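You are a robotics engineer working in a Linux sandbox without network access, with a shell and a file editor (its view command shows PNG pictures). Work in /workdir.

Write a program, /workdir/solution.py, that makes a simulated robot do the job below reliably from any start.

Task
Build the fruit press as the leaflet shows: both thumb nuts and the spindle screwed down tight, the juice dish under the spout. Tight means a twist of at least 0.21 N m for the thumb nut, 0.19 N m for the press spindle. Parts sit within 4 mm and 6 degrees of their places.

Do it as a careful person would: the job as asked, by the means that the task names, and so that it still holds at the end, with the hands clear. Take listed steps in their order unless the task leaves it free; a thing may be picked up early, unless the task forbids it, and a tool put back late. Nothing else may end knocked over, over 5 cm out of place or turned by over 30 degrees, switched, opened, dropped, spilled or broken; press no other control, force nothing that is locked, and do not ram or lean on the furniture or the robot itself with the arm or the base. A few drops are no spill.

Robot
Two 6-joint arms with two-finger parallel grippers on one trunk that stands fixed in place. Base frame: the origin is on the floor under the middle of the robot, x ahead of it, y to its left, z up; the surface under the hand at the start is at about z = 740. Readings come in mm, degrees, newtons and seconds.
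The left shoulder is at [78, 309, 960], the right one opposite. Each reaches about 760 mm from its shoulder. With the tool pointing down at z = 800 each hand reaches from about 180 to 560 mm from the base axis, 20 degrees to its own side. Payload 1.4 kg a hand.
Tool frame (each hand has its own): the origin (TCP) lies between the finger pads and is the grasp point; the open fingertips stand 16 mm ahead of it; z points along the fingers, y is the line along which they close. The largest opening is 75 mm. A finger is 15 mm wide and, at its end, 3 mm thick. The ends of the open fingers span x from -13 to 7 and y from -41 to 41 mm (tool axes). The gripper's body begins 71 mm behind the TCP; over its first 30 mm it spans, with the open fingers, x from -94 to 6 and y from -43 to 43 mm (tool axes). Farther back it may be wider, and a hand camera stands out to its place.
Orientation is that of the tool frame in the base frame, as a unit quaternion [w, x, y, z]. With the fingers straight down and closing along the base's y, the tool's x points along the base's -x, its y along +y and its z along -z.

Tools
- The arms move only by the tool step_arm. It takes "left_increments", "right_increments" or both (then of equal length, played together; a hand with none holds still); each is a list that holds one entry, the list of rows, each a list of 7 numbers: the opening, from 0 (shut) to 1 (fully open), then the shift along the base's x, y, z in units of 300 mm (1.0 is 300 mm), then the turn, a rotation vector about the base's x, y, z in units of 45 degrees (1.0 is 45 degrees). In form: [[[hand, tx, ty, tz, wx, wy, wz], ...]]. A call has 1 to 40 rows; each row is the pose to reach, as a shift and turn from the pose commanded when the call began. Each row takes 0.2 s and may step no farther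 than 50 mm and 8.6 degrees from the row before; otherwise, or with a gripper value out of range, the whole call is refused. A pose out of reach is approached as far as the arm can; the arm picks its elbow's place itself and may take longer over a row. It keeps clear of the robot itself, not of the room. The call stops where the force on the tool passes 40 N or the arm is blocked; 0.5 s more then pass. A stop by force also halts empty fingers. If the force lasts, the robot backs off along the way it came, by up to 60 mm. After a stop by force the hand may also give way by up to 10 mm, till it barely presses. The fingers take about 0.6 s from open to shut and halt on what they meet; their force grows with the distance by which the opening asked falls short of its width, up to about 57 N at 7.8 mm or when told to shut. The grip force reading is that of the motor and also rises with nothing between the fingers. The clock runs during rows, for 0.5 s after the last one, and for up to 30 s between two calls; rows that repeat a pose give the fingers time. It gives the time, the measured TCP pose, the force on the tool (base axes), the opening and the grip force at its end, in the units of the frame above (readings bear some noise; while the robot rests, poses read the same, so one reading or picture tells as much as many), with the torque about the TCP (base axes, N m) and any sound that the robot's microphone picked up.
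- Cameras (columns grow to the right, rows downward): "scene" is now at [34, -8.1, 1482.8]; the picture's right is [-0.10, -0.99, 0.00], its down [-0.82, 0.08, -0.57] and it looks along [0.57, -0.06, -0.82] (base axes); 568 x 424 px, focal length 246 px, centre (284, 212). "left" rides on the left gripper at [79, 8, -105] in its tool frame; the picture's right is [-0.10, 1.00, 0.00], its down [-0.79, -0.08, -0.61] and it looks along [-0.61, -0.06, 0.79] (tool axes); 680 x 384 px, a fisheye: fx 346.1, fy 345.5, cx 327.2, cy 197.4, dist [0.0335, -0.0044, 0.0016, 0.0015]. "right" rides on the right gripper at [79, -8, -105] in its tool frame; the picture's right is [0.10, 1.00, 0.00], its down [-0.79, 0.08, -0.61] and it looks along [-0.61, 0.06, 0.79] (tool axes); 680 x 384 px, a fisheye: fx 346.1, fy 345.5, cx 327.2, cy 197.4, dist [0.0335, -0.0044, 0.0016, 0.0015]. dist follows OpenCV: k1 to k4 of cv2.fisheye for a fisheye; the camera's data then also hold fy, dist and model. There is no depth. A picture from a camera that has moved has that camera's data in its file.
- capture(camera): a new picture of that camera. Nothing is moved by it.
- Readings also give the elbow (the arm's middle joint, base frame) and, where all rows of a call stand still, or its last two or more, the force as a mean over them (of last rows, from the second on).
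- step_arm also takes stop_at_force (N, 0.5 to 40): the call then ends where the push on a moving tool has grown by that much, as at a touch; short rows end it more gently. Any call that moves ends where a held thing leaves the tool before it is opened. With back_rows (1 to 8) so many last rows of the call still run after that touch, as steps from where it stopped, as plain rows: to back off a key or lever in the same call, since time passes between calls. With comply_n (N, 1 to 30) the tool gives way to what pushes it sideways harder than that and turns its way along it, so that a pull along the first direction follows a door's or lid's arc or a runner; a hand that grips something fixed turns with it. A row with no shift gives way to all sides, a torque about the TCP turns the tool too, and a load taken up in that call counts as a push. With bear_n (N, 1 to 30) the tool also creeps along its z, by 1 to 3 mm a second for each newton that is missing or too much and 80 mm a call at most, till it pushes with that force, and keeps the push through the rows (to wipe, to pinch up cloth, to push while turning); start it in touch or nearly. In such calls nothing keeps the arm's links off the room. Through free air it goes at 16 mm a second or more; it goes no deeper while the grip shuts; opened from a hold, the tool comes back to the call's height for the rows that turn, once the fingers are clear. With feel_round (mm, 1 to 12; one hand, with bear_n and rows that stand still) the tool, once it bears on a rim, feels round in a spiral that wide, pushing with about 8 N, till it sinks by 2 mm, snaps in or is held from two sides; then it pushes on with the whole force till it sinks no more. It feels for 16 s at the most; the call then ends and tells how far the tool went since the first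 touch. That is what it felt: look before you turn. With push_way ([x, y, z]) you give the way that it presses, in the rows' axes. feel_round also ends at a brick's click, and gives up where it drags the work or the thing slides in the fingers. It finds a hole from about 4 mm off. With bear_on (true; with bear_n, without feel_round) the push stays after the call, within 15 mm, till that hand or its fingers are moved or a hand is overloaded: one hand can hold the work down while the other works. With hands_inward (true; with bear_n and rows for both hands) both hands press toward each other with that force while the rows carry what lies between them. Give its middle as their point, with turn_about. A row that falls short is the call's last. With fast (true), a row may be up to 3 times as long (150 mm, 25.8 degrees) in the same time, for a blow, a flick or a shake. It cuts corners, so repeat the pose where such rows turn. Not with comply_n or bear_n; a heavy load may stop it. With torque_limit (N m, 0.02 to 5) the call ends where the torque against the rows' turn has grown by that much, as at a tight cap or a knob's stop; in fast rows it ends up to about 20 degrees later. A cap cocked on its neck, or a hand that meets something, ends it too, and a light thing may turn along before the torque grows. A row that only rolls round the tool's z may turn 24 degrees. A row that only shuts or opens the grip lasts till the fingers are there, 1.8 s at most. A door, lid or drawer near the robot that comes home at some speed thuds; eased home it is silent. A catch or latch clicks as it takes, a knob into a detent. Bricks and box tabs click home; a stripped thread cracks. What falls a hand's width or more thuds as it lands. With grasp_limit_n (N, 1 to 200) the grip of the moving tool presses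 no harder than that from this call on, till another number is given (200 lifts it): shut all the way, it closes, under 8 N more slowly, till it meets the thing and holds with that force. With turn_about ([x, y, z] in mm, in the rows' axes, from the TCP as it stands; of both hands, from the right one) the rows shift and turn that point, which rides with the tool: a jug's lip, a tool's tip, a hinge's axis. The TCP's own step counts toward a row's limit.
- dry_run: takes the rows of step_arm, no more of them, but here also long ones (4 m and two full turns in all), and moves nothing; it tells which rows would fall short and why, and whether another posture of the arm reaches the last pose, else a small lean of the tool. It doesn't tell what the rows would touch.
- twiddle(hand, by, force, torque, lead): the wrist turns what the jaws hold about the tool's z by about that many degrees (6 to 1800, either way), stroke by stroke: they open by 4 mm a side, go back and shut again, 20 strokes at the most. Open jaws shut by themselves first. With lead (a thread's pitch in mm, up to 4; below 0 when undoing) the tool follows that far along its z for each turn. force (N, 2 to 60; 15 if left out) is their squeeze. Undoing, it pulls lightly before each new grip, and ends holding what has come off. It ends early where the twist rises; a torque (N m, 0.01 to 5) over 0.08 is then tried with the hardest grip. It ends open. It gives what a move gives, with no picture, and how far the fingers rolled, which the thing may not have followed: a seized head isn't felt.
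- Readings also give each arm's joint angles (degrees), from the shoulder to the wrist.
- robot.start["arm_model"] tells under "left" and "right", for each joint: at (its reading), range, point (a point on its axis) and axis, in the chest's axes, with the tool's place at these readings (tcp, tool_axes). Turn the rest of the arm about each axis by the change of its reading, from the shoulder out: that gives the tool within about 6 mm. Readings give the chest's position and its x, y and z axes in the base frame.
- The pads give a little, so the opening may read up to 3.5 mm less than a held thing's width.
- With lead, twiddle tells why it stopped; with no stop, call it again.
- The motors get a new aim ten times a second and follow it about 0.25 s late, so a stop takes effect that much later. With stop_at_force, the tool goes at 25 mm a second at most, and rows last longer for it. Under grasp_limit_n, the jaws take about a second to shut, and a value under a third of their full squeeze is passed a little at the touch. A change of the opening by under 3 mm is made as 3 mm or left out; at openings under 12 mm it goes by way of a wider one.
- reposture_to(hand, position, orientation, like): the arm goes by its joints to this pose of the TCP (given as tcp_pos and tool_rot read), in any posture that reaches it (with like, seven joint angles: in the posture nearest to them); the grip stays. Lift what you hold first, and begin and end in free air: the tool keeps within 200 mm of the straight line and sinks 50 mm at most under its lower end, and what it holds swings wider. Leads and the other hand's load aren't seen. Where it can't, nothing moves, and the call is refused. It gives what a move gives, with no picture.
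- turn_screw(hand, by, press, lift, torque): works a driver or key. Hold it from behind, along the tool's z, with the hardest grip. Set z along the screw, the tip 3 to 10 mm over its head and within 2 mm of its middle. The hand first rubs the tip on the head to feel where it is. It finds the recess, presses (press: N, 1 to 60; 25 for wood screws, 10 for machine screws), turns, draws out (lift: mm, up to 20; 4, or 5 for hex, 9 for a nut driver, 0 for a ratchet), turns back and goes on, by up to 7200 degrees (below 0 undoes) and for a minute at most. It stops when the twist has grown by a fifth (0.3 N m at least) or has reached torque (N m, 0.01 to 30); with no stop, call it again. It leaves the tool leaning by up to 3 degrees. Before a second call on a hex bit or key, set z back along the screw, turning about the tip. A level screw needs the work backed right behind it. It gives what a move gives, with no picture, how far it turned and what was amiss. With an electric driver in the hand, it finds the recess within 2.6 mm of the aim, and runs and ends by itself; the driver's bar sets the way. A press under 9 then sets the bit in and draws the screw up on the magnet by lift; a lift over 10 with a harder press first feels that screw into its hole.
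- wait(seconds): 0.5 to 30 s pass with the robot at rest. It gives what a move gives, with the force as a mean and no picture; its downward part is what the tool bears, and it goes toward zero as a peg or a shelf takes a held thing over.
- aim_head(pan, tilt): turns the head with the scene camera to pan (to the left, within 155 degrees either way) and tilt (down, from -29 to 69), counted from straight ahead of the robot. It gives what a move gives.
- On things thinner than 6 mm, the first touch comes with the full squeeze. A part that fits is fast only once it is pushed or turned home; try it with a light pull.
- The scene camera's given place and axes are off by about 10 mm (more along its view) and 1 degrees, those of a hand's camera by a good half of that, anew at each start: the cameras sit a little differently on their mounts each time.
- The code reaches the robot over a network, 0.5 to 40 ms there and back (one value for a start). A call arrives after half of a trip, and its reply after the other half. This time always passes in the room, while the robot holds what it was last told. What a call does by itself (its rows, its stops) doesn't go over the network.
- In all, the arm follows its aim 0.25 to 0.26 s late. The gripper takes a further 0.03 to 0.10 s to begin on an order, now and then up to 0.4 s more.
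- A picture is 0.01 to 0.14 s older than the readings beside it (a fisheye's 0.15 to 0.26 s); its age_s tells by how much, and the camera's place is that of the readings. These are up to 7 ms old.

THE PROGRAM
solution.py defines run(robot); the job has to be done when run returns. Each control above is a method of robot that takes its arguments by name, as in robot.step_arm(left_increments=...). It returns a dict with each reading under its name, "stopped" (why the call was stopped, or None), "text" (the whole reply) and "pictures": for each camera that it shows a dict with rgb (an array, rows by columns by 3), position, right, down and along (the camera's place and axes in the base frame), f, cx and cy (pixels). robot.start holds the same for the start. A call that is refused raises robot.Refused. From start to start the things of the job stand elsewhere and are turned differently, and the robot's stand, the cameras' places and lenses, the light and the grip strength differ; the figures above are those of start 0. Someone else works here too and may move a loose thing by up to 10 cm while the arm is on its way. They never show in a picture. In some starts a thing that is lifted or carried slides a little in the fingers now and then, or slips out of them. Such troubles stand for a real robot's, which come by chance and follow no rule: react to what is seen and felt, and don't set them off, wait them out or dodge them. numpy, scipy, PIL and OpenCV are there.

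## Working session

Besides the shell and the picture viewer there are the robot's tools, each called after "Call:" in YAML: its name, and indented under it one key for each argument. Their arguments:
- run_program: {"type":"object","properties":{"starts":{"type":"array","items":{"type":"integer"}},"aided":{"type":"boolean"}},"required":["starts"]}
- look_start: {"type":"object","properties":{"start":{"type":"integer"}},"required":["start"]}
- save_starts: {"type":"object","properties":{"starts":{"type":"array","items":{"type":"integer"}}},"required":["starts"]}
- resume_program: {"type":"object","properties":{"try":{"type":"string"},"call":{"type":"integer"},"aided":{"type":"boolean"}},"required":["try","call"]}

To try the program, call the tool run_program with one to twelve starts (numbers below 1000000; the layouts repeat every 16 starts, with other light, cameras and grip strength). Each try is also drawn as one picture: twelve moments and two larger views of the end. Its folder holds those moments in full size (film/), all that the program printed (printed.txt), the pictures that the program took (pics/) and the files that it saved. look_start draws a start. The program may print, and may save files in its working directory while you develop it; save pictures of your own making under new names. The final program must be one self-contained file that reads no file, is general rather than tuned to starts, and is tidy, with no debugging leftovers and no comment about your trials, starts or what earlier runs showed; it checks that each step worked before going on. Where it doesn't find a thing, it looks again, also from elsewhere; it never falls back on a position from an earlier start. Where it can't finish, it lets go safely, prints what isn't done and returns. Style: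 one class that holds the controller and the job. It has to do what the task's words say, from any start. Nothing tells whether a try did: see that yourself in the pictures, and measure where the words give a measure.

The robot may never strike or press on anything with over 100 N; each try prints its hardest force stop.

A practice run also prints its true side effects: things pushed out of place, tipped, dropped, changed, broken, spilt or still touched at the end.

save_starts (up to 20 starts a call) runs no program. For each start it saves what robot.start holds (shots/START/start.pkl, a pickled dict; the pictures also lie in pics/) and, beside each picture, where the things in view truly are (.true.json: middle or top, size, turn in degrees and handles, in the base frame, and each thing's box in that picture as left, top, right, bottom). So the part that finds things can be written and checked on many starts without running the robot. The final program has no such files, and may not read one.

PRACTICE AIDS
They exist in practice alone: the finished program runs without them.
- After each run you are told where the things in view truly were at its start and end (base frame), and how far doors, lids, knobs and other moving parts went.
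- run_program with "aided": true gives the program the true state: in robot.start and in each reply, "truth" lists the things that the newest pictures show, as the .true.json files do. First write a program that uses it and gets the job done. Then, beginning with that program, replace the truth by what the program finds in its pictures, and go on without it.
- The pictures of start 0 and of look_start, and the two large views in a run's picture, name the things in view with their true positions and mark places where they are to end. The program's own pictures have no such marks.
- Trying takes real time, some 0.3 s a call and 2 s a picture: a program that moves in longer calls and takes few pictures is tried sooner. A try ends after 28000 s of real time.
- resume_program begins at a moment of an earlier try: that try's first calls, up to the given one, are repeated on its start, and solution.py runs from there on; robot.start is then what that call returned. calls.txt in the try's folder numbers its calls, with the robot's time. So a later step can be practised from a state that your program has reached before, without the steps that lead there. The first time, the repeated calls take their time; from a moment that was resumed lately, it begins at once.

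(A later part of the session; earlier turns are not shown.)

```bash
cd /workdir && ls && wc -l src/* && ls dev tools runs | head -150
```

```text
dev
pics
runs
shots
solution.py
src
src_bak1
src_bak2
src_bak3
start0
tools
view
    97 src/a_geom.py
   106 src/b_arm.py
   426 src/c_vision.py
   204 src/d_parts.py
   365 src/e_robot.py
   185 src/f_find.py
   397 src/f_hands.py
    76 src/g_screws.py
    84 src/h_job.py
     2 src/z_run.py
  1942 total
dev:
band.py
collect.py
collect2.py
common.py
drop.py
fine.py
full.py
handpics.py
n1.py
n2.py
n3.py
n4.py
n5.py
n6.py
sag.py
st1.py
st2.py
st3.py

runs:
002_start1
003_start0
004_start0
005_start0
005_start11
005_start3
005_start4
006_start2
007_start4
008_start4
009_start10
009_start2
009_start5
009_start7
010_start4
011_start4
012_start4
013_start4
014_start4
015_start4
016_start4
017_start4
018_start4
019_start4
020_start4
021_start4
022_start4
023_start4
024_start4
025_start4
026_start4
027_start4
028_start4
029_start4
030_start4
031_start4
032_start19
032_start21
032_start22
032_start24
032_start27
032_start31
033_start4
034_start4
035_start4
036_start4
037_start4
038_start4
039_start32
039_start33
039_start35
039_start37
039_start38
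039_start46
040_start32
040_start33
040_start34
040_start35
040_start37
040_start38
040_start41
040_start46
041_start32
041_start33
041_start34
041_start35
041_start37
041_start38

tools:
ba.py
ba2.py
base0.py
cam.py
ck.py
crop.py
devlib.py
dv.py
ed.py
fm.py
handview.py
hs.py
kin0.py
kin1.py
kin2.py
kin3.py
kin4.py
lay.py
leaf.py
mk.py
mont.py
parts_fit.py
parts_fit2.py
pm.py
refit.py
s2.py
s5.py
spfit.py
stat.py
sv.py
t.py
world.py
```

```bash
cd /workdir && cat src/a_geom.py src/b_arm.py src/d_parts.py
```

```text
import functools
import itertools
import time
from types import SimpleNamespace

import cv2
import numpy as np
from scipy.optimize import linear_sum_assignment
from scipy.spatial import ConvexHull
from scipy.spatial.distance import cdist
from scipy.spatial.transform import Rotation

# ---------------------------------------------------------------------------
# Poses: 4 x 4 matrices, lengths in mm, angles in degrees
# ---------------------------------------------------------------------------
UP = np.array([0.0, 0.0, 1.0])
LEVEL = np.eye(4)


def unit(v):
    v = np.asarray(v, float)
    return v / (np.linalg.norm(v, axis=-1, keepdims=True) + 1e-12)


def pose(point=(0, 0, 0), axes=None):
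    result = np.eye(4)
    result[:3, 3] = point
    if axes is not None:
        result[:3, :3] = axes
    return result


def shift(x=0.0, y=0.0, z=0.0):
    return pose((x, y, z))


def spin(axis, degrees):
    """A turn about the x (0), y (1) or z (2) axis."""
    c, s = np.cos(np.radians(degrees)), np.sin(np.radians(degrees))
    i, j = (axis + 1) % 3, (axis + 2) % 3
    result = np.eye(4)
    result[i, i], result[i, j], result[j, i], result[j, j] = c, -s, s, c
    return result


def inverse(t):
    return pose(-t[:3, :3].T @ t[:3, 3], t[:3, :3].T)


def apply(t, points):
    return np.asarray(points, float) @ t[:3, :3].T + t[:3, 3]


def nudge(t, step):
    """Shift t by step[:3] and turn it about its own origin by step[3:] (base axes)."""
    turn = cv2.Rodrigues(np.radians(np.asarray(step[3:], float)))[0]
    return pose(t[:3, 3] + step[:3], turn @ t[:3, :3])


def offset(a, b):
    """The step with which nudge takes a to b."""
    turn = Rotation.from_matrix(b[:3, :3] @ a[:3, :3].T).as_rotvec(degrees=True)
    return np.concatenate([b[:3, 3] - a[:3, 3], turn])


def lever(arm):
    """Turns a step about one point into the same motion about a point arm away."""
    result = np.eye(6)
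    result[:3, 3:] = np.radians(np.cross(np.eye(3), arm)).T
    return result


def wrap(degrees):
    return (degrees + 180.0) % 360.0 - 180.0


def bearing(v):
    return float(np.degrees(np.arctan2(v[1], v[0])))


def flat(degrees):
    return np.array([np.cos(np.radians(degrees)), np.sin(np.radians(degrees)), 0.0])


def lean(t):
    """The angle between a pose's z axis and the vertical."""
    return float(np.degrees(np.arccos(np.clip(t[2, 2], -1, 1))))


def tool(point, heading, tilt):
    """Fingers closing level, leaning by tilt from straight down towards heading."""
    return pose(point) @ spin(2, heading) @ spin(1, 180 - tilt)


def pinch(point, heading, tilt):
    """As tool, but with the middle of the pads' last centimetre at point."""
    return tool(point, heading, tilt) @ shift(z=-8)
# ---------------------------------------------------------------------------
# The arms: kinematics, and their bulk as balls (x, y, z, radius)
# ---------------------------------------------------------------------------
JOINT_LOW = np.array([-148.0, -88.0, 2.0, -88.0, 2.0, -118.0])
JOINT_HIGH = np.array([173.0, 118.0, 155.0, 88.0, 178.0, 118.0])
JOINT_PLAY = np.array([0.13, 0.0, 0.0, 0.0, 0.06, 0.06])
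JOINT_GIVE = np.array([0.716, 0.716, 0.716, 5.7, 5.7, 5.7])  # degrees per N m
FLANGE = shift(166.3, 0, -44) @ spin(1, 90)
WIDEST = 75.0


def links(side, q):
    """The poses of the forearm, of the wrist and of the tool; side is 1 for the left arm."""
    upper = shift(60, 300 * side, 960) @ spin(2, -side * q[0]) @ shift(20) @ spin(1, q[1])
    fore = upper @ shift(z=264) @ spin(1, q[2] - 90)
    wrist = fore @ shift(245, 0, 60) @ spin(1, q[3])
    hand = wrist @ shift(74) @ spin(2, side * (q[4] - 90)) @ spin(0, -side * q[5])
    return fore, wrist, hand @ FLANGE


def forward(side, q):
    return links(side, q)[2]


def joints_for(side, t):
    """The joint angles that put the tool at t, or None where the arm is too short."""
    wrist = apply(t, (-44, 0, -166.3)) - (60, 300 * side, 960)
    swing = bearing(wrist)
    axes = (spin(2, -swing) @ t)[:3, :3]
    yaw, pitch = np.arcsin(np.clip(axes[1, 2], -1, 1)), np.arctan2(-axes[2, 2], axes[0, 2])
    x = np.hypot(wrist[0], wrist[1]) - 20 - 74 * np.cos(pitch)
    z = wrist[2] + 74 * np.sin(pitch)
    bend = (264 ** 2 + x * x + z * z - 245 ** 2 - 60 ** 2) / (2 * 264 * np.hypot(x, z))
    if abs(bend) > 1:
        return None
    upper = np.arctan2(x, z) - np.arccos(bend)
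    fore = np.arctan2(60, 245) - np.arctan2(z - 264 * np.cos(upper), x - 264 * np.sin(upper))
    upper, fore, pitch, yaw = np.degrees([upper, fore, pitch, yaw])
    across = axes[:, 1] @ (spin(1, pitch) @ spin(2, yaw))[:3, :3]
    return np.array([-side * swing, upper, 90 + fore - upper, pitch - fore, 90 + side * yaw,
                     -side * bearing(across[1:])])


def sag(q):
    """How far the hand's weight bends the wrist joints away from their readings."""
    pitch, yaw = np.radians([q[1] + q[2] + q[3] - 90, q[4] - 90])
    return np.array([0, 0, 0, 0.6 * np.cos(pitch), -0.58 * np.sin(pitch) * np.sin(yaw), 0])


def droop(side, q, point, force):
    """How far a force (in base axes) at a point of the tool pushes the soft joints off their command."""
    here = apply(forward(side, q), point)
    rates = np.array([apply(forward(side, q + 0.01 * e), point) - here for e in np.eye(6)]) / np.radians(0.01)
    return JOINT_GIVE * (rates @ force) / 1000


def slack(q):
    """How many degrees a posture is from the nearest limit or from a stretched elbow."""
    if q is None:
        return -np.inf
    return min((q - JOINT_LOW).min(), (JOINT_HIGH - q).min(), (q[2] - 18) / 2)


def strides(side, postures, length, turn):
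    """The steps from each posture to the next, in units of the tool's going that far or turning that much."""
    tools = [forward(side, q) for q in postures]
    steps = np.array([offset(a, b) for a, b in zip(tools, tools[1:])])
    return np.maximum(np.linalg.norm(steps[:, :3], axis=1) / length, np.linalg.norm(steps[:, 3:], axis=1) / turn) + 1e-6


def resting(side):
    return tool((330, 370 * side, 1030), 0, 20)


def string(a, b, count):
    return np.linspace(a, b, count)


FINGER_BALLS = np.vstack([
    string((7 - r, r, z, r), (back + r, r, z, r), count)
    for z, r, back, count in ((14, 2.0, -6, 3), (9, 2.4, -11, 4), (3, 2.9, -17, 4), (-4, 3.5, -23, 5),
                              (-12, 4.5, -31, 5), (-22, 6.5, -41, 5), (-34, 9, -53, 5),
                              (-48, 12, -72, 5), (-62, 13, -92, 5))])
CAMERA_CUBE = apply(shift(87.5, 8.5, -120.5) @ spin(1, -37.5), list(itertools.product((-5.5, 5.5), repeat=3)))
BODY_BALLS = np.vstack([string((x, -33, -76, 13), (x, 33, -76, 13), 4) for x in (-85, -65, -44, -23, -3)]
                       + [string((-44, 0, -108, 32), (-44, 0, -176, 34), 4), [(-84, 0, -98, 20)],
                          string((-8, 1, -124, 7), (72, 7.5, -121, 7), 9), np.insert(CAMERA_CUBE, 3, 7.5, axis=1)])
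WRIST_BALLS = np.array([(0, 0, 0, 45), (40, 0, 10, 42), (74, 0, 68, 42)])
FOREARM_BALLS = string((0, 0, 20, 50), (205, 0, 60, 40), 5)


def moved_balls(balls, t):
    return np.column_stack([apply(t, balls[:, :3]), balls[:, 3]])


def arm_balls(side, q, opening):
    """The balls of the gripper, then those of the wrist and the forearm, then the upper arm's."""
    fore, wrist, hand = links(side, q)
    finger = FINGER_BALLS + (0, opening / 2, 0, 0)
    gripper = np.vstack([finger, finger * (1, -1, 1, 1), BODY_BALLS * (1, side, 1, 1)])
    return (moved_balls(gripper, hand), np.vstack([moved_balls(WRIST_BALLS, wrist), moved_balls(FOREARM_BALLS, fore)]),
            string((65, 300 * side, 940, 60), (*fore[:3, 3], 50), 6))


def apart(a, b):
    return (cdist(a[:, :3], b[:, :3]) - a[:, 3:] - b[:, 3]).min()
# ---------------------------------------------------------------------------
# The things. The press has its origin in the middle of the slotted block's top, with x
# pointing away from the spout. The spindle has it in the middle of its knob, every other
# part in the middle of its underside.
# ---------------------------------------------------------------------------
BLOCK_HEIGHT = 813.0
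TABLE, BOARD = -73.0, -57.8
POST_Y, SHOULDER, BEAM_TOP, STUD_TOP, CAP_TOP = 105.0, 91.8, 107.8, 119.7, 89.0
SLOT_RADIUS, SLOT_DEPTH = 50.0, 13.5
TIGHT = 0.26  # N m
TRAY_FLOOR, POCKET_DEPTH = 5.0, 17.0
SPINDLE_LENGTH = 73.0


def finger_shape(opening):
    edges, face = [], unit((0.5, 0, -1))
    for side in (-1, 1):
        for a, b, inward, gap in (((-55, 2.8, -40), (-14.3, 0.1, 5), (0, 1, 0), 3),
                                  ((6.9, 3.0, 15.8), (6.9, 7.8, -11.2), (0, -1, 0), 2.3),
                                  ((6.9, 7.8, -11.2), (7, 21.6, -45), (0, -1, 0), 3),
                                  ((6.9, 0.1, 15.8), (6.9, 2.2, 15.8), (0, 0, -1), 0.7)):
            a, b = (np.add([a, b], (0, opening / 2, 0)) * (1, side, 1))
            edges.append(line(a, b, np.multiply(inward, (1, side, 1)), face, face, DARK, 1, gap))
    return shape(edges)


def board_shape():
    board = rectangle(-144.55, 72.97, -123.6, 123.6)
    return join(prism(board, TABLE, BOARD, None),
                shape([line(a, b, inward, -inward, UP, WOOD, 0, 15) for a, b, inward in outline_of(board, BOARD)]))


def frame_shape():
    slot = [line((59.25, -16, 0), (59.25, 16, 0), (-1, 0, 0), UP, UP, BRIGHT, 1, 6.4)]
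    for a, b, inward in outline_of(rectangle(45.31, 54.65, -11.49, 11.49), 0):
        slot += [line(a - 0.77 * UP, b - 0.77 * UP, inward, inward + UP, UP, DARK, 1, 5.5),
                 line(a - 0.77 * inward, b - 0.77 * inward, inward, -inward - UP, UP, DARK, 1, 5.5)]
    gutter = circle(-5.5 * UP, 67.9, DARK, 60)
    gutter.edges = gutter.edges[np.r_[0:28, 32:60]]
    parts = [placed(shape(slot), spin(2, 36 * k)) for k in range(10)]
    parts += [gutter, cylinder(71.44, -18.36, -5.5, GREEN, sides=48, gap=20),
              prism(polygon(62.3, 10), -5.5, -0.8, None), cylinder(50.3, BOARD, -18.36, GREEN, gap=7),
              box(-10.7, 10.7, -117, 117, BOARD, -45, GREEN, gap=6.3),
              box(-87.36, -65, -8.6, 8.6, -19.4, -9.56, GREEN, gap=9)]
    for y in (-POST_Y, POST_Y):
        parts += [cylinder(6.8, -45, SHOULDER, ANY, (0, y), sides=16, gap=8),
                  cylinder(3.5, SHOULDER, STUD_TOP, ANY, (0, y), sides=12)]
    return join(*parts)


def stave_shape(sunk=0):
    return box(-4.3, 4.3, -11.15, 11.15, sunk, 84.6, ORANGE, gap=3.5, creases=True)


def tray_shape():
    edges, walls = [], []
    for a, b, inward in outline_of(rectangle(-153, 153, -139, 139), 11):
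        c, d = a + 18 * unit(b - a), b - 18 * unit(b - a)
        edges += [line(c, d, inward, -inward, UP, GREY, 0, 14),
                  line(c + 3 * inward, d + 3 * inward, -inward, UP, UP, BRIGHT, 1, 14)]
        walls.append(solid([p + w * inward - h * UP for p in (a, b) for w in (0, 3.5) for h in (0, 11)]))
    return join(shape(edges, walls), box(-153, 153, -139, 139, 0, TRAY_FLOOR - 0.1, None))


def leaflet_shape():
    face = (-1, 0, 0)
    edges = [line((0, y, 4), (0, y, 160), (0, -y, 0), face, face, GREY, 1, 8) for y in (-210, 210)]
    edges.append(line((0, -210, 4), (0, 210, 4), UP, face, face, GREY, 1, 10))
    return placed(join(shape(edges), box(-1, 40, -212, 212, 3, 305, None)), spin(1, 30))


def hoop_shape():
    sector = [r * flat(turn)[:2] for r, turn in ((48.5, -10), (63.4, -10), (63.4, 10), (48.5, 10))]
    return join(circle(15 * UP, 60.7, GREY, 48), circle(15 * UP, 48.9, GREY, 48, inside=False),
                *(placed(prism(sector, 0, 14, None), spin(2, turn)) for turn in range(0, 360, 20)))


def plate_shape():
    return join(circle(10 * UP, 43.2, ORANGE, 48), cylinder(43.5, 0, 9.5, None),
                cylinder(14.4, 10, 86, ANY, sides=16, gap=6), circle(89 * UP, 14.3, GREY, 24),
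                cylinder(14.3, 86, 88.5, None, sides=16))


def beam_shape():
    parts = [box(-10.1, 10.1, -POST_Y, POST_Y, 0.5, 15.5, GREEN, gap=6)]
    for y, boss, hole in ((-POST_Y, 13.9, 4.25), (0, 17.9, 6.3), (POST_Y, 13.9, 4.25)):
        parts += [cylinder(boss, 0.5, 15.5, GREEN, (0, y), sides=16, gap=7), circle((0, y, 15.6), hole, DARK, 14)]
    return join(*parts)


def spindle_shape():
    lobe = np.array([r * flat(turn)[:2] for r, turn in ((23, -30), (26.7, -5.5), (26.7, 5.5), (23, 30))])
    bar = np.vstack([lobe, -lobe])
    bar = join(prism(bar, -12, -6, DARK, taper=0.26), prism(bar, -6, 8.5, DARK, gap=4),
               prism(0.83 * bar, 8.5, 12, DARK, taper=1 / 0.83))
    return join(*(placed(bar, spin(2, turn)) for turn in (0, 60, 120)),
                cylinder(5.4, -SPINDLE_LENGTH, -12, ANY, sides=12, gap=3.5))


def pinches(width, points, tilts, heading=0, cost=0.0):
    """Grips as tool poses in a part's frame, each with the width that the fingers meet and a cost."""
    return [(pinch(apply(spin(2, heading), point), heading, tilt), width, cost) for point in points for tilt in tilts]


def lie(t, level, span=1, guesses=1):
    """A way of lying on the floor, with the height of its most telling cut.

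    span is the range of turns in which that cut differs; guesses says how many more turns are to be tried.
    """
    return SimpleNamespace(pose=t, level=level, span=span, guesses=guesses)


def kind(name, model, tint=None, lies=(), grips=(), turns=(LEVEL,), spare=20, squeeze=35, wobble=1.4, weight=0.0,
         least=0.55, thread=None):
    """A kind of thing.

    turns leave it looking the same; spare is how much wider than it the fingers open; wobble is how far
    it may sit askew between the pads; least is the share of its edges that has to be found.
    """
    seatings = ROUND if thread else [turn for turn in turns if turn[2, 2] > 0]
    return SimpleNamespace(name=name, shape=model, tint=tint, lies=lies, grips=grips, turns=turns, seatings=seatings,
                           spare=spare, squeeze=squeeze, wobble=wobble, weight=weight, least=least, thread=thread)


FARTHER = (0, 50, 110, 190, 280)
CALIBRATION = ((0, 45, 300), (-35, 35, 260), (35, 60, 240), (0, 65, 230), (25, 35, 260))
SURVEY = ((-190, 110, 360, 10, 25), (-190, 330, 380, 0, 25), (10, 320, 400, 0, 45), (-90, 480, 380, 30, 35))
ROUND = [spin(2, turn) for turn in range(0, 360, 12)]
HALVES = [LEVEL, spin(2, 180)]
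FLIP = spin(0, 180)
WARM, COOL = (1, 0, -1), (-1, 0, 1)
POCKETS = [shift(x, y, TRAY_FLOOR) for x in (53, 118) for y in range(-100, 101, 50)]
STANDING = stave_shape(POCKET_DEPTH)
FRAME = frame_shape()
PRESS = join(FRAME, board_shape())
SURROUNDINGS = join(box(0, 1200, -900, 900, -200, TABLE, None), box(-300, 165, -700, 700, -200, 85, None))
UNSEEN = join(box(-400, 400, -900, 900, -73, 32, None), box(135, 350, -270, 270, -73, 240, None))
LEAFLET = kind("leaflet", leaflet_shape())
TRAY = kind("tray", tray_shape(), COOL, [lie(LEVEL, 3, 180)], least=0.25)
RACK = kind("tray of staves", join(TRAY.shape, *(placed(box(-8, 8, -15, 15, 0, POCKET_DEPTH - 1, None), pocket)
                                                 for pocket in POCKETS)))
CADDY = kind("tray of parts", join(TRAY.shape, cylinder(12, 0, 27, None, (105, -85), sides=8)))
STAVE_GRIPS = [grip for height in (78, 81.5, 85) for width, heading in ((23, 0), (9, 90))
               for grip in pinches(width, [(0, 0, height)], range(-20, 91, 10), heading, 0.45 * (height - 78))]
STAVE_GRIPS += pinches(23, [(-3, 0, 83)], range(0, 91, 10), cost=3)
STAVE_GRIPS += pinches(23, [(-6.8, 0, 74), (-6.3, 0, 42)], range(50, 121, 10), cost=6)
STAVE_GRIPS += pinches(23, [(6.8, 0, 74)], range(-80, -39, 10), cost=6) + pinches(9, [(-3, 0, 42)], (60, 90, 120), 90, 6)
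STAVE = kind("stave", stave_shape(), WARM,
             [lie(LEVEL, 50, 180), lie(shift(z=4.3) @ spin(1, 90) @ shift(z=-42.3), 7, 180),
              lie(shift(z=11.2) @ spin(0, 90) @ shift(z=-42.3), 14, 180)],
             STAVE_GRIPS, HALVES + [shift(z=84.6) @ FLIP @ half for half in HALVES], spare=16, wobble=0.4, least=0.68)
HOOP = kind("hoop", hoop_shape(), COOL, [lie(LEVEL, 12)],
            [(shift(0, 55.7 * side, 15.5) @ spin(0, 4 * side) @ pinch((0, 0, 0), 0, tilt), 13.5, 0)
             for side in (-1, 1) for tilt in range(-30, 51, 10)], ROUND, weight=2.0)
PLATE = kind("pressing plate", plate_shape(), WARM, [lie(LEVEL, 8)],
             pinches(29, [(0, 0, 83)], range(-30, 71, 10)), ROUND, weight=1.3)
BEAM = kind("cross beam", beam_shape(), (-1, 1, 0), [lie(LEVEL, 12, 180)],
            [grip for heading in range(70, 111, 10) for grip in pinches(36, [(0, 0, 13)], range(-20, 51, 10), heading)],
            HALVES, squeeze=200, weight=6.4)
NUT = kind("thumb nut", join(cylinder(14.9, 5.7, 18, YELLOW, gap=4), circle(18 * UP, 4.05, DARK, 12),
                             cylinder(8, 0, 5.7, None)), (0, 1, -1), [lie(LEVEL, 14)],
           pinches(30, [(0, 0, 14.5)], [-30, -20, -10, *range(0, 56, 5)]), ROUND, spare=16, weight=0.6,
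           thread=SimpleNamespace(pitch=1.25, rest=7.5, height=14.5, width=30, opening=47, squeeze=48))
SPINDLE = kind("spindle", spindle_shape(), (-0.6, -0.3, 0.4),
               [lie(shift(z=26.5) @ spin(1, 86), 28, 180, 14), lie(shift(z=12) @ FLIP, 14, 60)],
               [(turn @ pinch((-17, 0, 0), 0, 90) @ spin(2, roll), 24, 0) for turn in ROUND[:5] for roll in (-90, 90)]
               + [(turn @ FLIP @ pinch((0, 0, 27), 0, tilt), 10.5, 0) for turn in ROUND[:5:2] for tilt in (45, 55, 62)],
               ROUND[::5], squeeze=200, wobble=6, weight=1.0, least=0.55,
               thread=SimpleNamespace(pitch=4.0, rest=14.7, height=5, width=54, opening=71, squeeze=20))
DISH = kind("juice dish", join(cylinder(27.9, 1, 32.5, BRIGHT, taper=0.9, gap=7),
                               circle(32.5 * UP, 24.5, BRIGHT, inside=False)), (-0.9, 0, 1.1), [lie(LEVEL, 25)],
            pinches(55, [(0, 0, 25)], [-30, -20, -10, *range(0, 71, 5)]), ROUND, squeeze=20, least=0.48)
PARTS = [(DISH, 1), (SPINDLE, 1), (PLATE, 1), (HOOP, 1), (NUT, 2), (BEAM, 1), (STAVE, 10)]


def berth(sort, seat, rim, marks, path, depth=4.2):
    """Where a part belongs in the press's frame.

    It meets what receives it when it is rim over its seat, and is in when it has gone depth
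    farther; marks are its points to watch then.
    The path holds the ways from the seat by which the hand brings it; at the last it is let go.
    """
    return SimpleNamespace(kind=sort, seat=seat, rim=rim, marks=marks, path=np.array(path, float), depth=depth)


def slot_berth(turn):
    return berth(STAVE, spin(2, turn) @ shift(SLOT_RADIUS, 0, -SLOT_DEPTH), SLOT_DEPTH, np.outer((0, 15, 40), UP),
                 np.outer((22, 7), UP))


FIRST_STAVES = [slot_berth(turn) for turn in (72, 108, 252, 288)]
OTHER_STAVES = [slot_berth(turn) for turn in (0, 36, 144, 180, 216, 324)]
LATER_PARTS = [
    berth(HOOP, shift(z=59.5), 12, [63 * flat(turn) + 15 * UP for turn in range(0, 360, 45)], np.outer((25, 7), UP), 2.2),
    berth(PLATE, LEVEL, 74, [40 * UP] + [44 * flat(turn) + 10 * UP for turn in range(0, 360, 90)],
          np.outer((83, 40, 0), UP)),
    berth(BEAM, shift(z=SHOULDER), 28, [(0, y, z) for y in (-POST_Y, POST_Y) for z in (-4, 17)], np.outer((36, 0), UP)),
    *(berth(NUT, shift(0, y, BEAM_TOP), STUD_TOP - BEAM_TOP, np.outer((0, 10, -8, -25), UP), np.outer((20, 7.5), UP), 2.2)
      for y in (-POST_Y, POST_Y)),
    berth(SPINDLE, shift(z=CAP_TOP + SPINDLE_LENGTH), BEAM_TOP - CAP_TOP, np.outer((-20, -60, -73, -82), UP),
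          np.outer((27, 14.7), UP), 2.0),
    berth(DISH, shift(-107, 0, BOARD), 0, [28 * flat(turn) + 32 * UP for turn in range(0, 360, 90)],
          [(-18, 0, 25), (-18, 0, 3), (0, 0, 2)])]
BERTHS = FIRST_STAVES + OTHER_STAVES + LATER_PARTS
```

```bash
cd /workdir && cat src/e_robot.py
```

```text
class Trouble(Exception):
    """A step did not go as planned."""


def scatter(*sizes):
    return np.diag(np.square(sizes).astype(float))


def doubt_of(sort, t, *sizes):
    """The covariance of a part's pose t; it is always unsure how the spindle's lobes are turned and how it dips."""
    turns = np.hstack([np.zeros((2, 3)), [14 * t[:3, 2], 6 * np.cross(UP, t[:3, 2])]]) * (sort is SPINDLE)
    return scatter(*sizes) + turns.T @ turns


def new_thing(sort, where):
    """A thing lies at pose, or, once it is in a berth, at seat in the press's frame."""
    return SimpleNamespace(kind=sort, shape=sort.shape, pose=where, seat=None, berth=None, sure=True)


OFFSETS, MOUNT, DRIFT, GRIP = slice(0, 6), slice(6, 12), slice(12, 18), slice(42, 48)
DRIFT_SIZES = np.array([0.5, 0.5, 0.5, 0.15, 0.15, 0.15])


class FruitPress:
    """The controller of both arms, and the job.

    A Kalman filter holds where the press stands and, for each arm, the offsets of its joint
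    readings, the error of its camera's mount and a small drift that fades as the arm moves.
    All poses in the methods are true ones as far as that filter knows them.
    """

    def __init__(self, robot):
        self.robot = robot
        self.state = np.array([0, 0, BLOCK_HEIGHT, 0, 0, -0.8] + [0] * 42)
        doubts = [1.2, .8, .8, 2.5, 1.8, 2.5, 5, 4, 6, .6, .6, .6, *DRIFT_SIZES]
        self.spread = scatter(15, 15, 3, 2, .25, .3, *doubts, *doubts, *[1] * 6)
        self.left, self.right = self.arms = [
            SimpleNamespace(name=name, side=side, part=np.arange(18) + first, play=np.zeros(6), joints=None,
                            load=None, grip=None, width=0.0, burden=0.0, rests=5, asked=robot.start[name + "_opening"])
            for name, side, first in (("left", 1, 6), ("right", -1, 24))]
        self.things, self.unseen, self.surveys = [], [], 0
        self.note(robot.start)
        for arm in self.arms:
            arm.command = arm.joints.copy()
            arm.mount = inverse(forward(arm.side, arm.joints)) @ given_place(robot.start["pictures"][arm.name])

    # -- readings and calibration -------------------------------------------------------------
    def note(self, reply):
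        self.reading = reply
        for arm in self.arms:
            w, x, y, z = reply[arm.name + "_tool_rot"]
            arm.opening = reply[arm.name + "_opening"]
            self.note_pose(arm, pose(reply[arm.name + "_tcp_pos"], Rotation.from_quat([x, y, z, w]).as_matrix()),
                           np.delete(np.array(reply[arm.name + "_joint angles"], float), 2))
        return reply

    def note_pose(self, arm, read, listed):
        joints = joints_for(arm.side, read)
        if joints is None or np.abs(joints - listed).max() > 2:
            joints = listed
        if arm.joints is not None:
            arm.play = np.clip(arm.play - (joints - arm.joints), -JOINT_PLAY, JOINT_PLAY)
            keep, drift = np.exp(-np.abs(joints - arm.joints).max() / 25), arm.part[DRIFT]
            self.state[drift] *= keep
            self.spread[drift] *= keep
            self.spread[:, drift] *= keep
            self.spread[drift, drift] += (1 - keep ** 2) * DRIFT_SIZES ** 2
        arm.joints = joints

    def press(self, state=None):
        state = self.state if state is None else state
        return shift(*state[:3]) @ spin(2, state[3])

    def trunk(self, state=None):
        roll, pitch = (self.state if state is None else state)[4:6]
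        return shift(z=960) @ spin(0, roll) @ spin(1, pitch) @ shift(z=-960)

    def posture(self, arm, state=None):
        errors = (self.state if state is None else state)[arm.part]
        return arm.joints + arm.play + sag(arm.joints) + errors[OFFSETS]

    def hand(self, arm, state=None):
        errors = (self.state if state is None else state)[arm.part]
        return nudge(self.trunk(state) @ forward(arm.side, self.posture(arm, state)), errors[DRIFT])

    def camera(self, arm, state=None):
        errors = (self.state if state is None else state)[arm.part]
        return self.hand(arm, state) @ nudge(arm.mount, errors[MOUNT])

    def grip(self, arm, state=None):
        """The pose of the held thing in the tool's frame."""
        return nudge(arm.grip, (self.state if state is None else state)[GRIP])

    def held(self, arm, state=None):
        return self.hand(arm, state) @ self.grip(arm, state)

    def where(self, thing):
        for arm in self.arms:
            if arm.load is thing:
                return self.held(arm)
        return thing.pose if thing.seat is None else self.press() @ thing.seat

    def other(self, arm):
        return self.right if arm is self.left else self.left

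    def solids(self, *skip):
        known = [t for t in self.things if not any(t is s for s in skip)]
        return [s for thing in known for s in placed(shape((), thing.shape.solids), self.where(thing)).solids]

    def balls(self, arm):
        return moved_balls(np.vstack(arm_balls(arm.side, self.posture(arm), arm.opening)), self.trunk())

    def look(self, arm):
        """A picture from the hand's camera, taken at rest."""
        for _ in range(3):
            before = forward(arm.side, arm.joints)
            time.sleep(0.3)
            picture = self.robot.capture(camera=arm.name)["pictures"][arm.name]
            self.note_pose(arm, given_place(picture) @ inverse(arm.mount), arm.joints)
            if np.abs(offset(before, forward(arm.side, arm.joints))).max() < 0.35:
                break
        return self.view_of(arm, picture)

    def view_of(self, arm, picture):
        view = make_view(picture, self.camera(arm))
        balls = np.vstack([self.balls(a) for a in self.arms])
        view.arm = arm
        view.cover = balls[np.linalg.norm(balls[:, :3] - view.place[:3, 3], axis=1) > balls[:, 3] + 25]
        return view

    def learn(self, view, thing, where, noise, others=(), least=0.55, count=15):
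        """Fit a thing whose pose where(state) the filter predicts, and correct the filter by it."""
        def seen(state):
            return view.place @ inverse(self.camera(view.arm, state)) @ where(state)

        start = seen(self.state)
        rates = np.column_stack([offset(start, seen(self.state + 0.01 * e)) * 100 for e in np.eye(48)])
        spread = rates @ self.spread @ rates.T + noise
        result = self.last_fit = locate([view], thing, start, spread, others)
        if result.share < least or result.count < count:
            return False
        gain = self.spread @ rates.T @ np.linalg.inv(spread)
        miss, before = offset(start, result.pose), self.state.copy()
        for _ in range(2):
            self.state = before + gain @ miss
            miss = offset(seen(self.state), result.pose) + rates @ (self.state - before)
        self.spread += gain @ (result.spread - spread) @ gain.T
        view.place = self.camera(view.arm)
        return True

    def learn_fingers(self, view):
        view.cover, cover = view.cover[:0], view.cover
        found = self.learn(view, finger_shape(view.arm.opening), lambda state: self.hand(view.arm, state),
                           scatter(.5, .3, .6, .4, .4, .4), least=0.7)
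        view.place, view.cover = self.camera(view.arm), cover
        return found

    def learn_press(self, view):
        beams = [thing for thing in self.things if thing.kind is BEAM and thing.seat is not None]
        model = join(PRESS, *(placed(beam.shape, beam.seat) for beam in beams))
        return self.learn(view, model, self.press, scatter(.2, .2, .2, .1, .1, .1), self.solids(*beams))

    # -- moving ---------------------------------------------------------------------------------
    def posture_for(self, arm, t):
        return joints_for(arm.side, inverse(self.trunk()) @ nudge(t, -self.state[arm.part[DRIFT]]))

    def give(self, arm, q):
        """How far the weight that the hand bears pushes the joints off their command."""
        if not arm.burden:
            return 0
        return droop(arm.side, q, apply(self.grip(arm), (0, 0, 10)), -arm.burden * self.trunk()[2, :3])

    def send(self, arm, postures, opening=None, **options):
        """Play postures as rows, taking up the joints' play; tells why it stopped, if it did."""
        opening = arm.asked if opening is None else opening
        play, last, motors = arm.play, self.posture(arm), [arm.command]
        for q in postures:
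            if q is None:
                raise Trouble("a pose is out of reach")
            play = np.where(np.abs(q - last) > 0.03, -np.sign(q - last) * JOINT_PLAY, play)
            last = np.where(np.abs(q - last) > 0.03, q, last)
            aim = q - play - sag(q) - self.state[arm.part[OFFSETS]] - self.give(arm, q)
            count = np.ceil(strides(arm.side, [motors[-1], aim], 48, 8.3)[0])
            motors += list(np.linspace(motors[-1], aim, int(count) + 1)[1:])
        for first in range(1, len(motors), 40):
            origin, batch = forward(arm.side, arm.command), motors[first:first + 40]
            rows = [[float(np.clip(opening / WIDEST, 0, 1)),
                     *(offset(origin, forward(arm.side, q)) / (300, 300, 300, 45, 45, 45)).tolist()] for q in batch]
            reply = self.note(self.robot.step_arm(**{arm.name + "_increments": [rows]}, **options))
            arm.command, arm.asked = batch[-1], opening
            if reply["stopped"] or "out of reach" in reply["text"]:
                self.anchor(arm, afresh=True)
                return reply["stopped"] or "out of reach"
        return None

    def anchor(self, arm, afresh=False):
        """Rows count from the motors' aim, which is not read out: average it from where the arm rests."""
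        arm.rests = 1 if afresh else min(arm.rests + 1, 10)
        arm.command = arm.command + (arm.joints - self.give(arm, arm.joints) - arm.command) / arm.rests

    def line_to(self, arm, start, goal, pace):
        """Postures along a straight line, pace mm (and a third as many degrees) apart."""
        step = offset(start, goal)
        count = np.ceil(max(np.linalg.norm(step[:3]) / pace, np.linalg.norm(step[3:]) / min(pace / 3, 7), 1))
        return [self.posture_for(arm, nudge(start, step * k / count)) for k in np.arange(count) + 1]

    def glide(self, arm, legs, opening=None, **options):
        """Go along straight legs, each given by its end and its pace."""
        starts = [self.hand(arm)] + [end for end, _ in legs]
        return self.send(arm, [q for start, leg in zip(starts, legs) for q in self.line_to(arm, start, *leg)],
                         opening, **options)

    def jaws(self, arm, opening, **options):
        row = [float(np.clip(opening / WIDEST, 0, 1)), 0, 0, 0, 0, 0, 0]
        if self.note(self.robot.step_arm(**{arm.name + "_increments": [[row] * 2]}, **options))["stopped"]:
            self.anchor(arm, afresh=True)
        arm.asked = opening

    def obstacles(self, *skip):
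        return (placed(SURROUNDINGS, shift(z=self.state[2])).solids + placed(PRESS, self.press()).solids
                + self.solids(*skip, self.left.load, self.right.load) + self.unseen)

    def roomer(self, arm, solids, alone=False):
        """A function that tells how much room a posture leaves around the arm and its load.

        With alone, the load is left out and the other arm is taken to be parked.
        """
        planes, others, trunk = stacked(solids), self.balls(self.other(arm)), self.trunk()
        if alone:
            others = np.vstack(arm_balls(-arm.side, joints_for(-arm.side, resting(-arm.side)), WIDEST))
        load = np.zeros((0, 4))
        if arm.load is not None and not alone:
            points = np.vstack([arm.load.shape.edges[:, :3] * (1, 1, k) for k in (0, 1)])
            points = points[np.unique((points / 7).round(), axis=0, return_index=True)[1]]
            load = np.insert(apply(self.grip(arm), points), 3, 0, axis=1)

        def room(q, opening):
            if slack(q) < 0:
                return -np.inf
            hand, lower, upper = (moved_balls(b, trunk) for b in arm_balls(arm.side, q, opening))
            hand = np.vstack([hand, moved_balls(load, trunk @ forward(arm.side, q))])
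            balls = np.vstack([hand, lower])
            return min((gaps(planes, balls) - 0.15 * balls[:, 3]).min(), apart(balls, others) - 30,
                       apart(hand, upper) - 15)
        return room

    def spaced(self, arm, corners, pace):
        """Postures through the corners, eased at both ends; pace(q) is the length of a row there."""
        fine = [corners[0]]
        for a, b in zip(corners, corners[1:]):
            fine += list(np.linspace(a, b, int(np.abs(b - a).max() / 4) + 2)[1:])
        paces = np.array([pace(q) for q in fine], float)
        paces = np.minimum(paces[1:], paces[:-1])
        rows = np.maximum(strides(arm.side, fine, paces, np.minimum(paces / 4, 7)),
                          np.abs(np.diff(fine, axis=0)).max(axis=1) / 10)
        marks = np.concatenate([[0], np.cumsum(rows)])
        shares = np.ones(int(marks[-1]) + 4)
        shares[[0, -2, -1]] = 0.5, 0.4, 0.1
        at = np.cumsum(shares) / shares.sum() * marks[-1]
        return np.column_stack([np.interp(at, marks, column) for column in np.transpose(fine)])

    def way_out(self, arm, q, room):
        """Postures from q straight out of a narrow place: upward, or else also back towards the arm."""
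        t, first = forward(arm.side, q), room(q)
        best = min(first, 18), [q]
        for direction in (UP, unit(UP - t[:3, 2]), unit(UP - 0.5 * flat(self.facing(arm, t[:3, 3])))):
            way = [q]
            while best[0] < 14 and len(way) < 13:
                way = [*way, joints_for(arm.side, shift(*10 * len(way) * direction) @ t)]
                gap = room(way[-1]) if slack(way[-1]) > 1 else -np.inf
                if gap < min(first, 8) - 1:
                    break
                best = max(best, (gap - 0.2 * len(way), way), key=lambda pair: pair[0])
        return best[1]

    def route(self, arm, goal, room):
        """The corners of a way to a posture that keeps high and clear of everything, or None."""
        out, down = self.way_out(arm, self.posture(arm), room), self.way_out(arm, goal, room)[::-1]
        start, goal, rest = out[-1], down[0], joints_for(arm.side, resting(arm.side))
        ends = np.array([room(start), room(goal)])
        tools = np.array([forward(arm.side, q)[:3, 3] for q in (start, goal)])
        hang = 0 if arm.load is None else max(self.hand(arm)[2, 3] - self.held(arm)[2, 3] - 15, 0)

        def free(q, high, widening):
            here = forward(arm.side, q)[:3, 3]
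            away = np.linalg.norm(tools - here, axis=1)
            return (here[2] > min(high, *(tools[:, 2] + 0.4 * away - 15))
                    and room(q) > min(14, *(ends + widening * away - 1.5)))

        random = np.random.default_rng(0)
        for attempt in range(500):
            lifts = random.normal(size=(2, 6)) * (0.3, 0.5, 0.5, 0.5, 0.4, 0.3) - (0, 1, 0, 0, 0, 0)
            shares = np.sort(random.random(2)) if attempt % 2 else np.array([0.05, 0.95])
            middles = start + shares[:, None] * (goal - start)
            if attempt > 40 and attempt % 4 > 1:
                middles += (rest - middles) * random.random((2, 1)) + lifts * 10 * random.random()
            else:
                middles += lifts * min(attempt / 4, 35)
            path = self.spaced(arm, [start, *middles, goal], lambda q: 12)
            demands = (self.state[2] + 50 + hang, 0.35) if attempt < 250 else (self.state[2] - 60, 0.15)
            if all(free(q, *demands) for q in path[random.permutation(len(path))]):
                return [*out, *middles, *down]
        return None

    def travel(self, arm, goals, opening=None):
        """Go round the obstacles to the first of some poses to which there is a way; tells whether there was one."""
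        widest = max(arm.opening, arm.asked if opening is None else opening)
        room = functools.partial(self.roomer(arm, self.obstacles()), opening=widest)
        for t, goal in ((t, self.posture_for(arm, t)) for t in goals):
            corners = slack(goal) > 0 and self.route(arm, goal, room)
            if corners:
                way = self.spaced(arm, corners, lambda q: np.clip(1.3 * room(q), 8, 40 if arm.load is None else 30))
                if self.send(arm, [*way, goal], opening) or np.linalg.norm((self.hand(arm) - t)[:3, 3]) > 20:
                    raise Trouble("the %s arm was stopped on its way" % arm.name)
                self.anchor(arm)
                return True
            log("no way", arm.name)
        return False

    def go(self, arm, goal, opening=None, lifts=(0,)):
        """Travel to a pose, raised by the first of the lifts that can be reached."""
        if not self.travel(arm, [shift(z=lift) @ goal for lift in lifts], opening):
            raise Trouble("there is no free way for the %s arm" % arm.name)

    def park(self, arm):
        if np.abs(offset(self.hand(arm), resting(arm.side))).max() > 15:
            self.go(arm, resting(arm.side))

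    # -- looking --------------------------------------------------------------------------------
    def lookout(self, arm, point, distance, heading, slant):
        """The tool pose from which the camera sees point, slant degrees off straight down."""
        t = tool((0, 0, 0), heading, slant - 24)
        way = np.sin(np.radians(slant)) * flat(heading) - np.cos(np.radians(slant)) * UP
        t[:3, 3] = point - distance * way - apply(t, arm.mount[:3, 3])
        return t

    def facing(self, arm, point):
        return bearing(np.asarray(point)[:2] - (60, 300 * arm.side))

    def go_look(self, arm, points, distance, swing=0.0, slant=40.0, skip=(), shun=None):
        """Take a picture of the points from as near to the wished side as room and sight allow.

        With shun, a heading, the camera rather looks across that heading than along it.
        """
        points = np.atleast_2d(points)
        middle = points.mean(axis=0)
        solids = placed(PRESS, self.press()).solids + self.solids(*skip, self.left.load, self.right.load)
        room = self.roomer(arm, self.obstacles())
        cover, ahead = self.balls(self.other(arm)), self.facing(arm, middle) + swing
        choices = [(abs(turn) + 1.5 * abs(tip) + 0.4 * more
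                    + (0 if shun is None else 150 * (flat(ahead + turn) @ flat(shun)) ** 2), turn, tip, more)
                   for turn, tip, more in itertools.product(range(-105, 106, 15), range(-30, 41, 10), FARTHER)]
        places = {}
        for cost, turn, tip, more in sorted(choices):
            if cost > min([best for best, _ in places.values()], default=np.inf) + 45:
                break
            t = self.lookout(arm, middle, distance + more, ahead + turn, slant + tip)
            q = self.posture_for(arm, t)
            if cost < places.get(turn, [np.inf])[0] and slack(q) > 7 and room(q, WIDEST) > 15:
                cost += 300 * hidden(solids, cover, apply(t, arm.mount[:3, 3]), points).mean()
                if cost < places.get(turn, [np.inf])[0]:
                    places[turn] = cost, t
        ranked = [t for _, t in sorted(places.values(), key=lambda place: place[0])]
        self.travel(arm, ranked[:4], WIDEST if arm.load is None else None)
        return self.look(arm)
```

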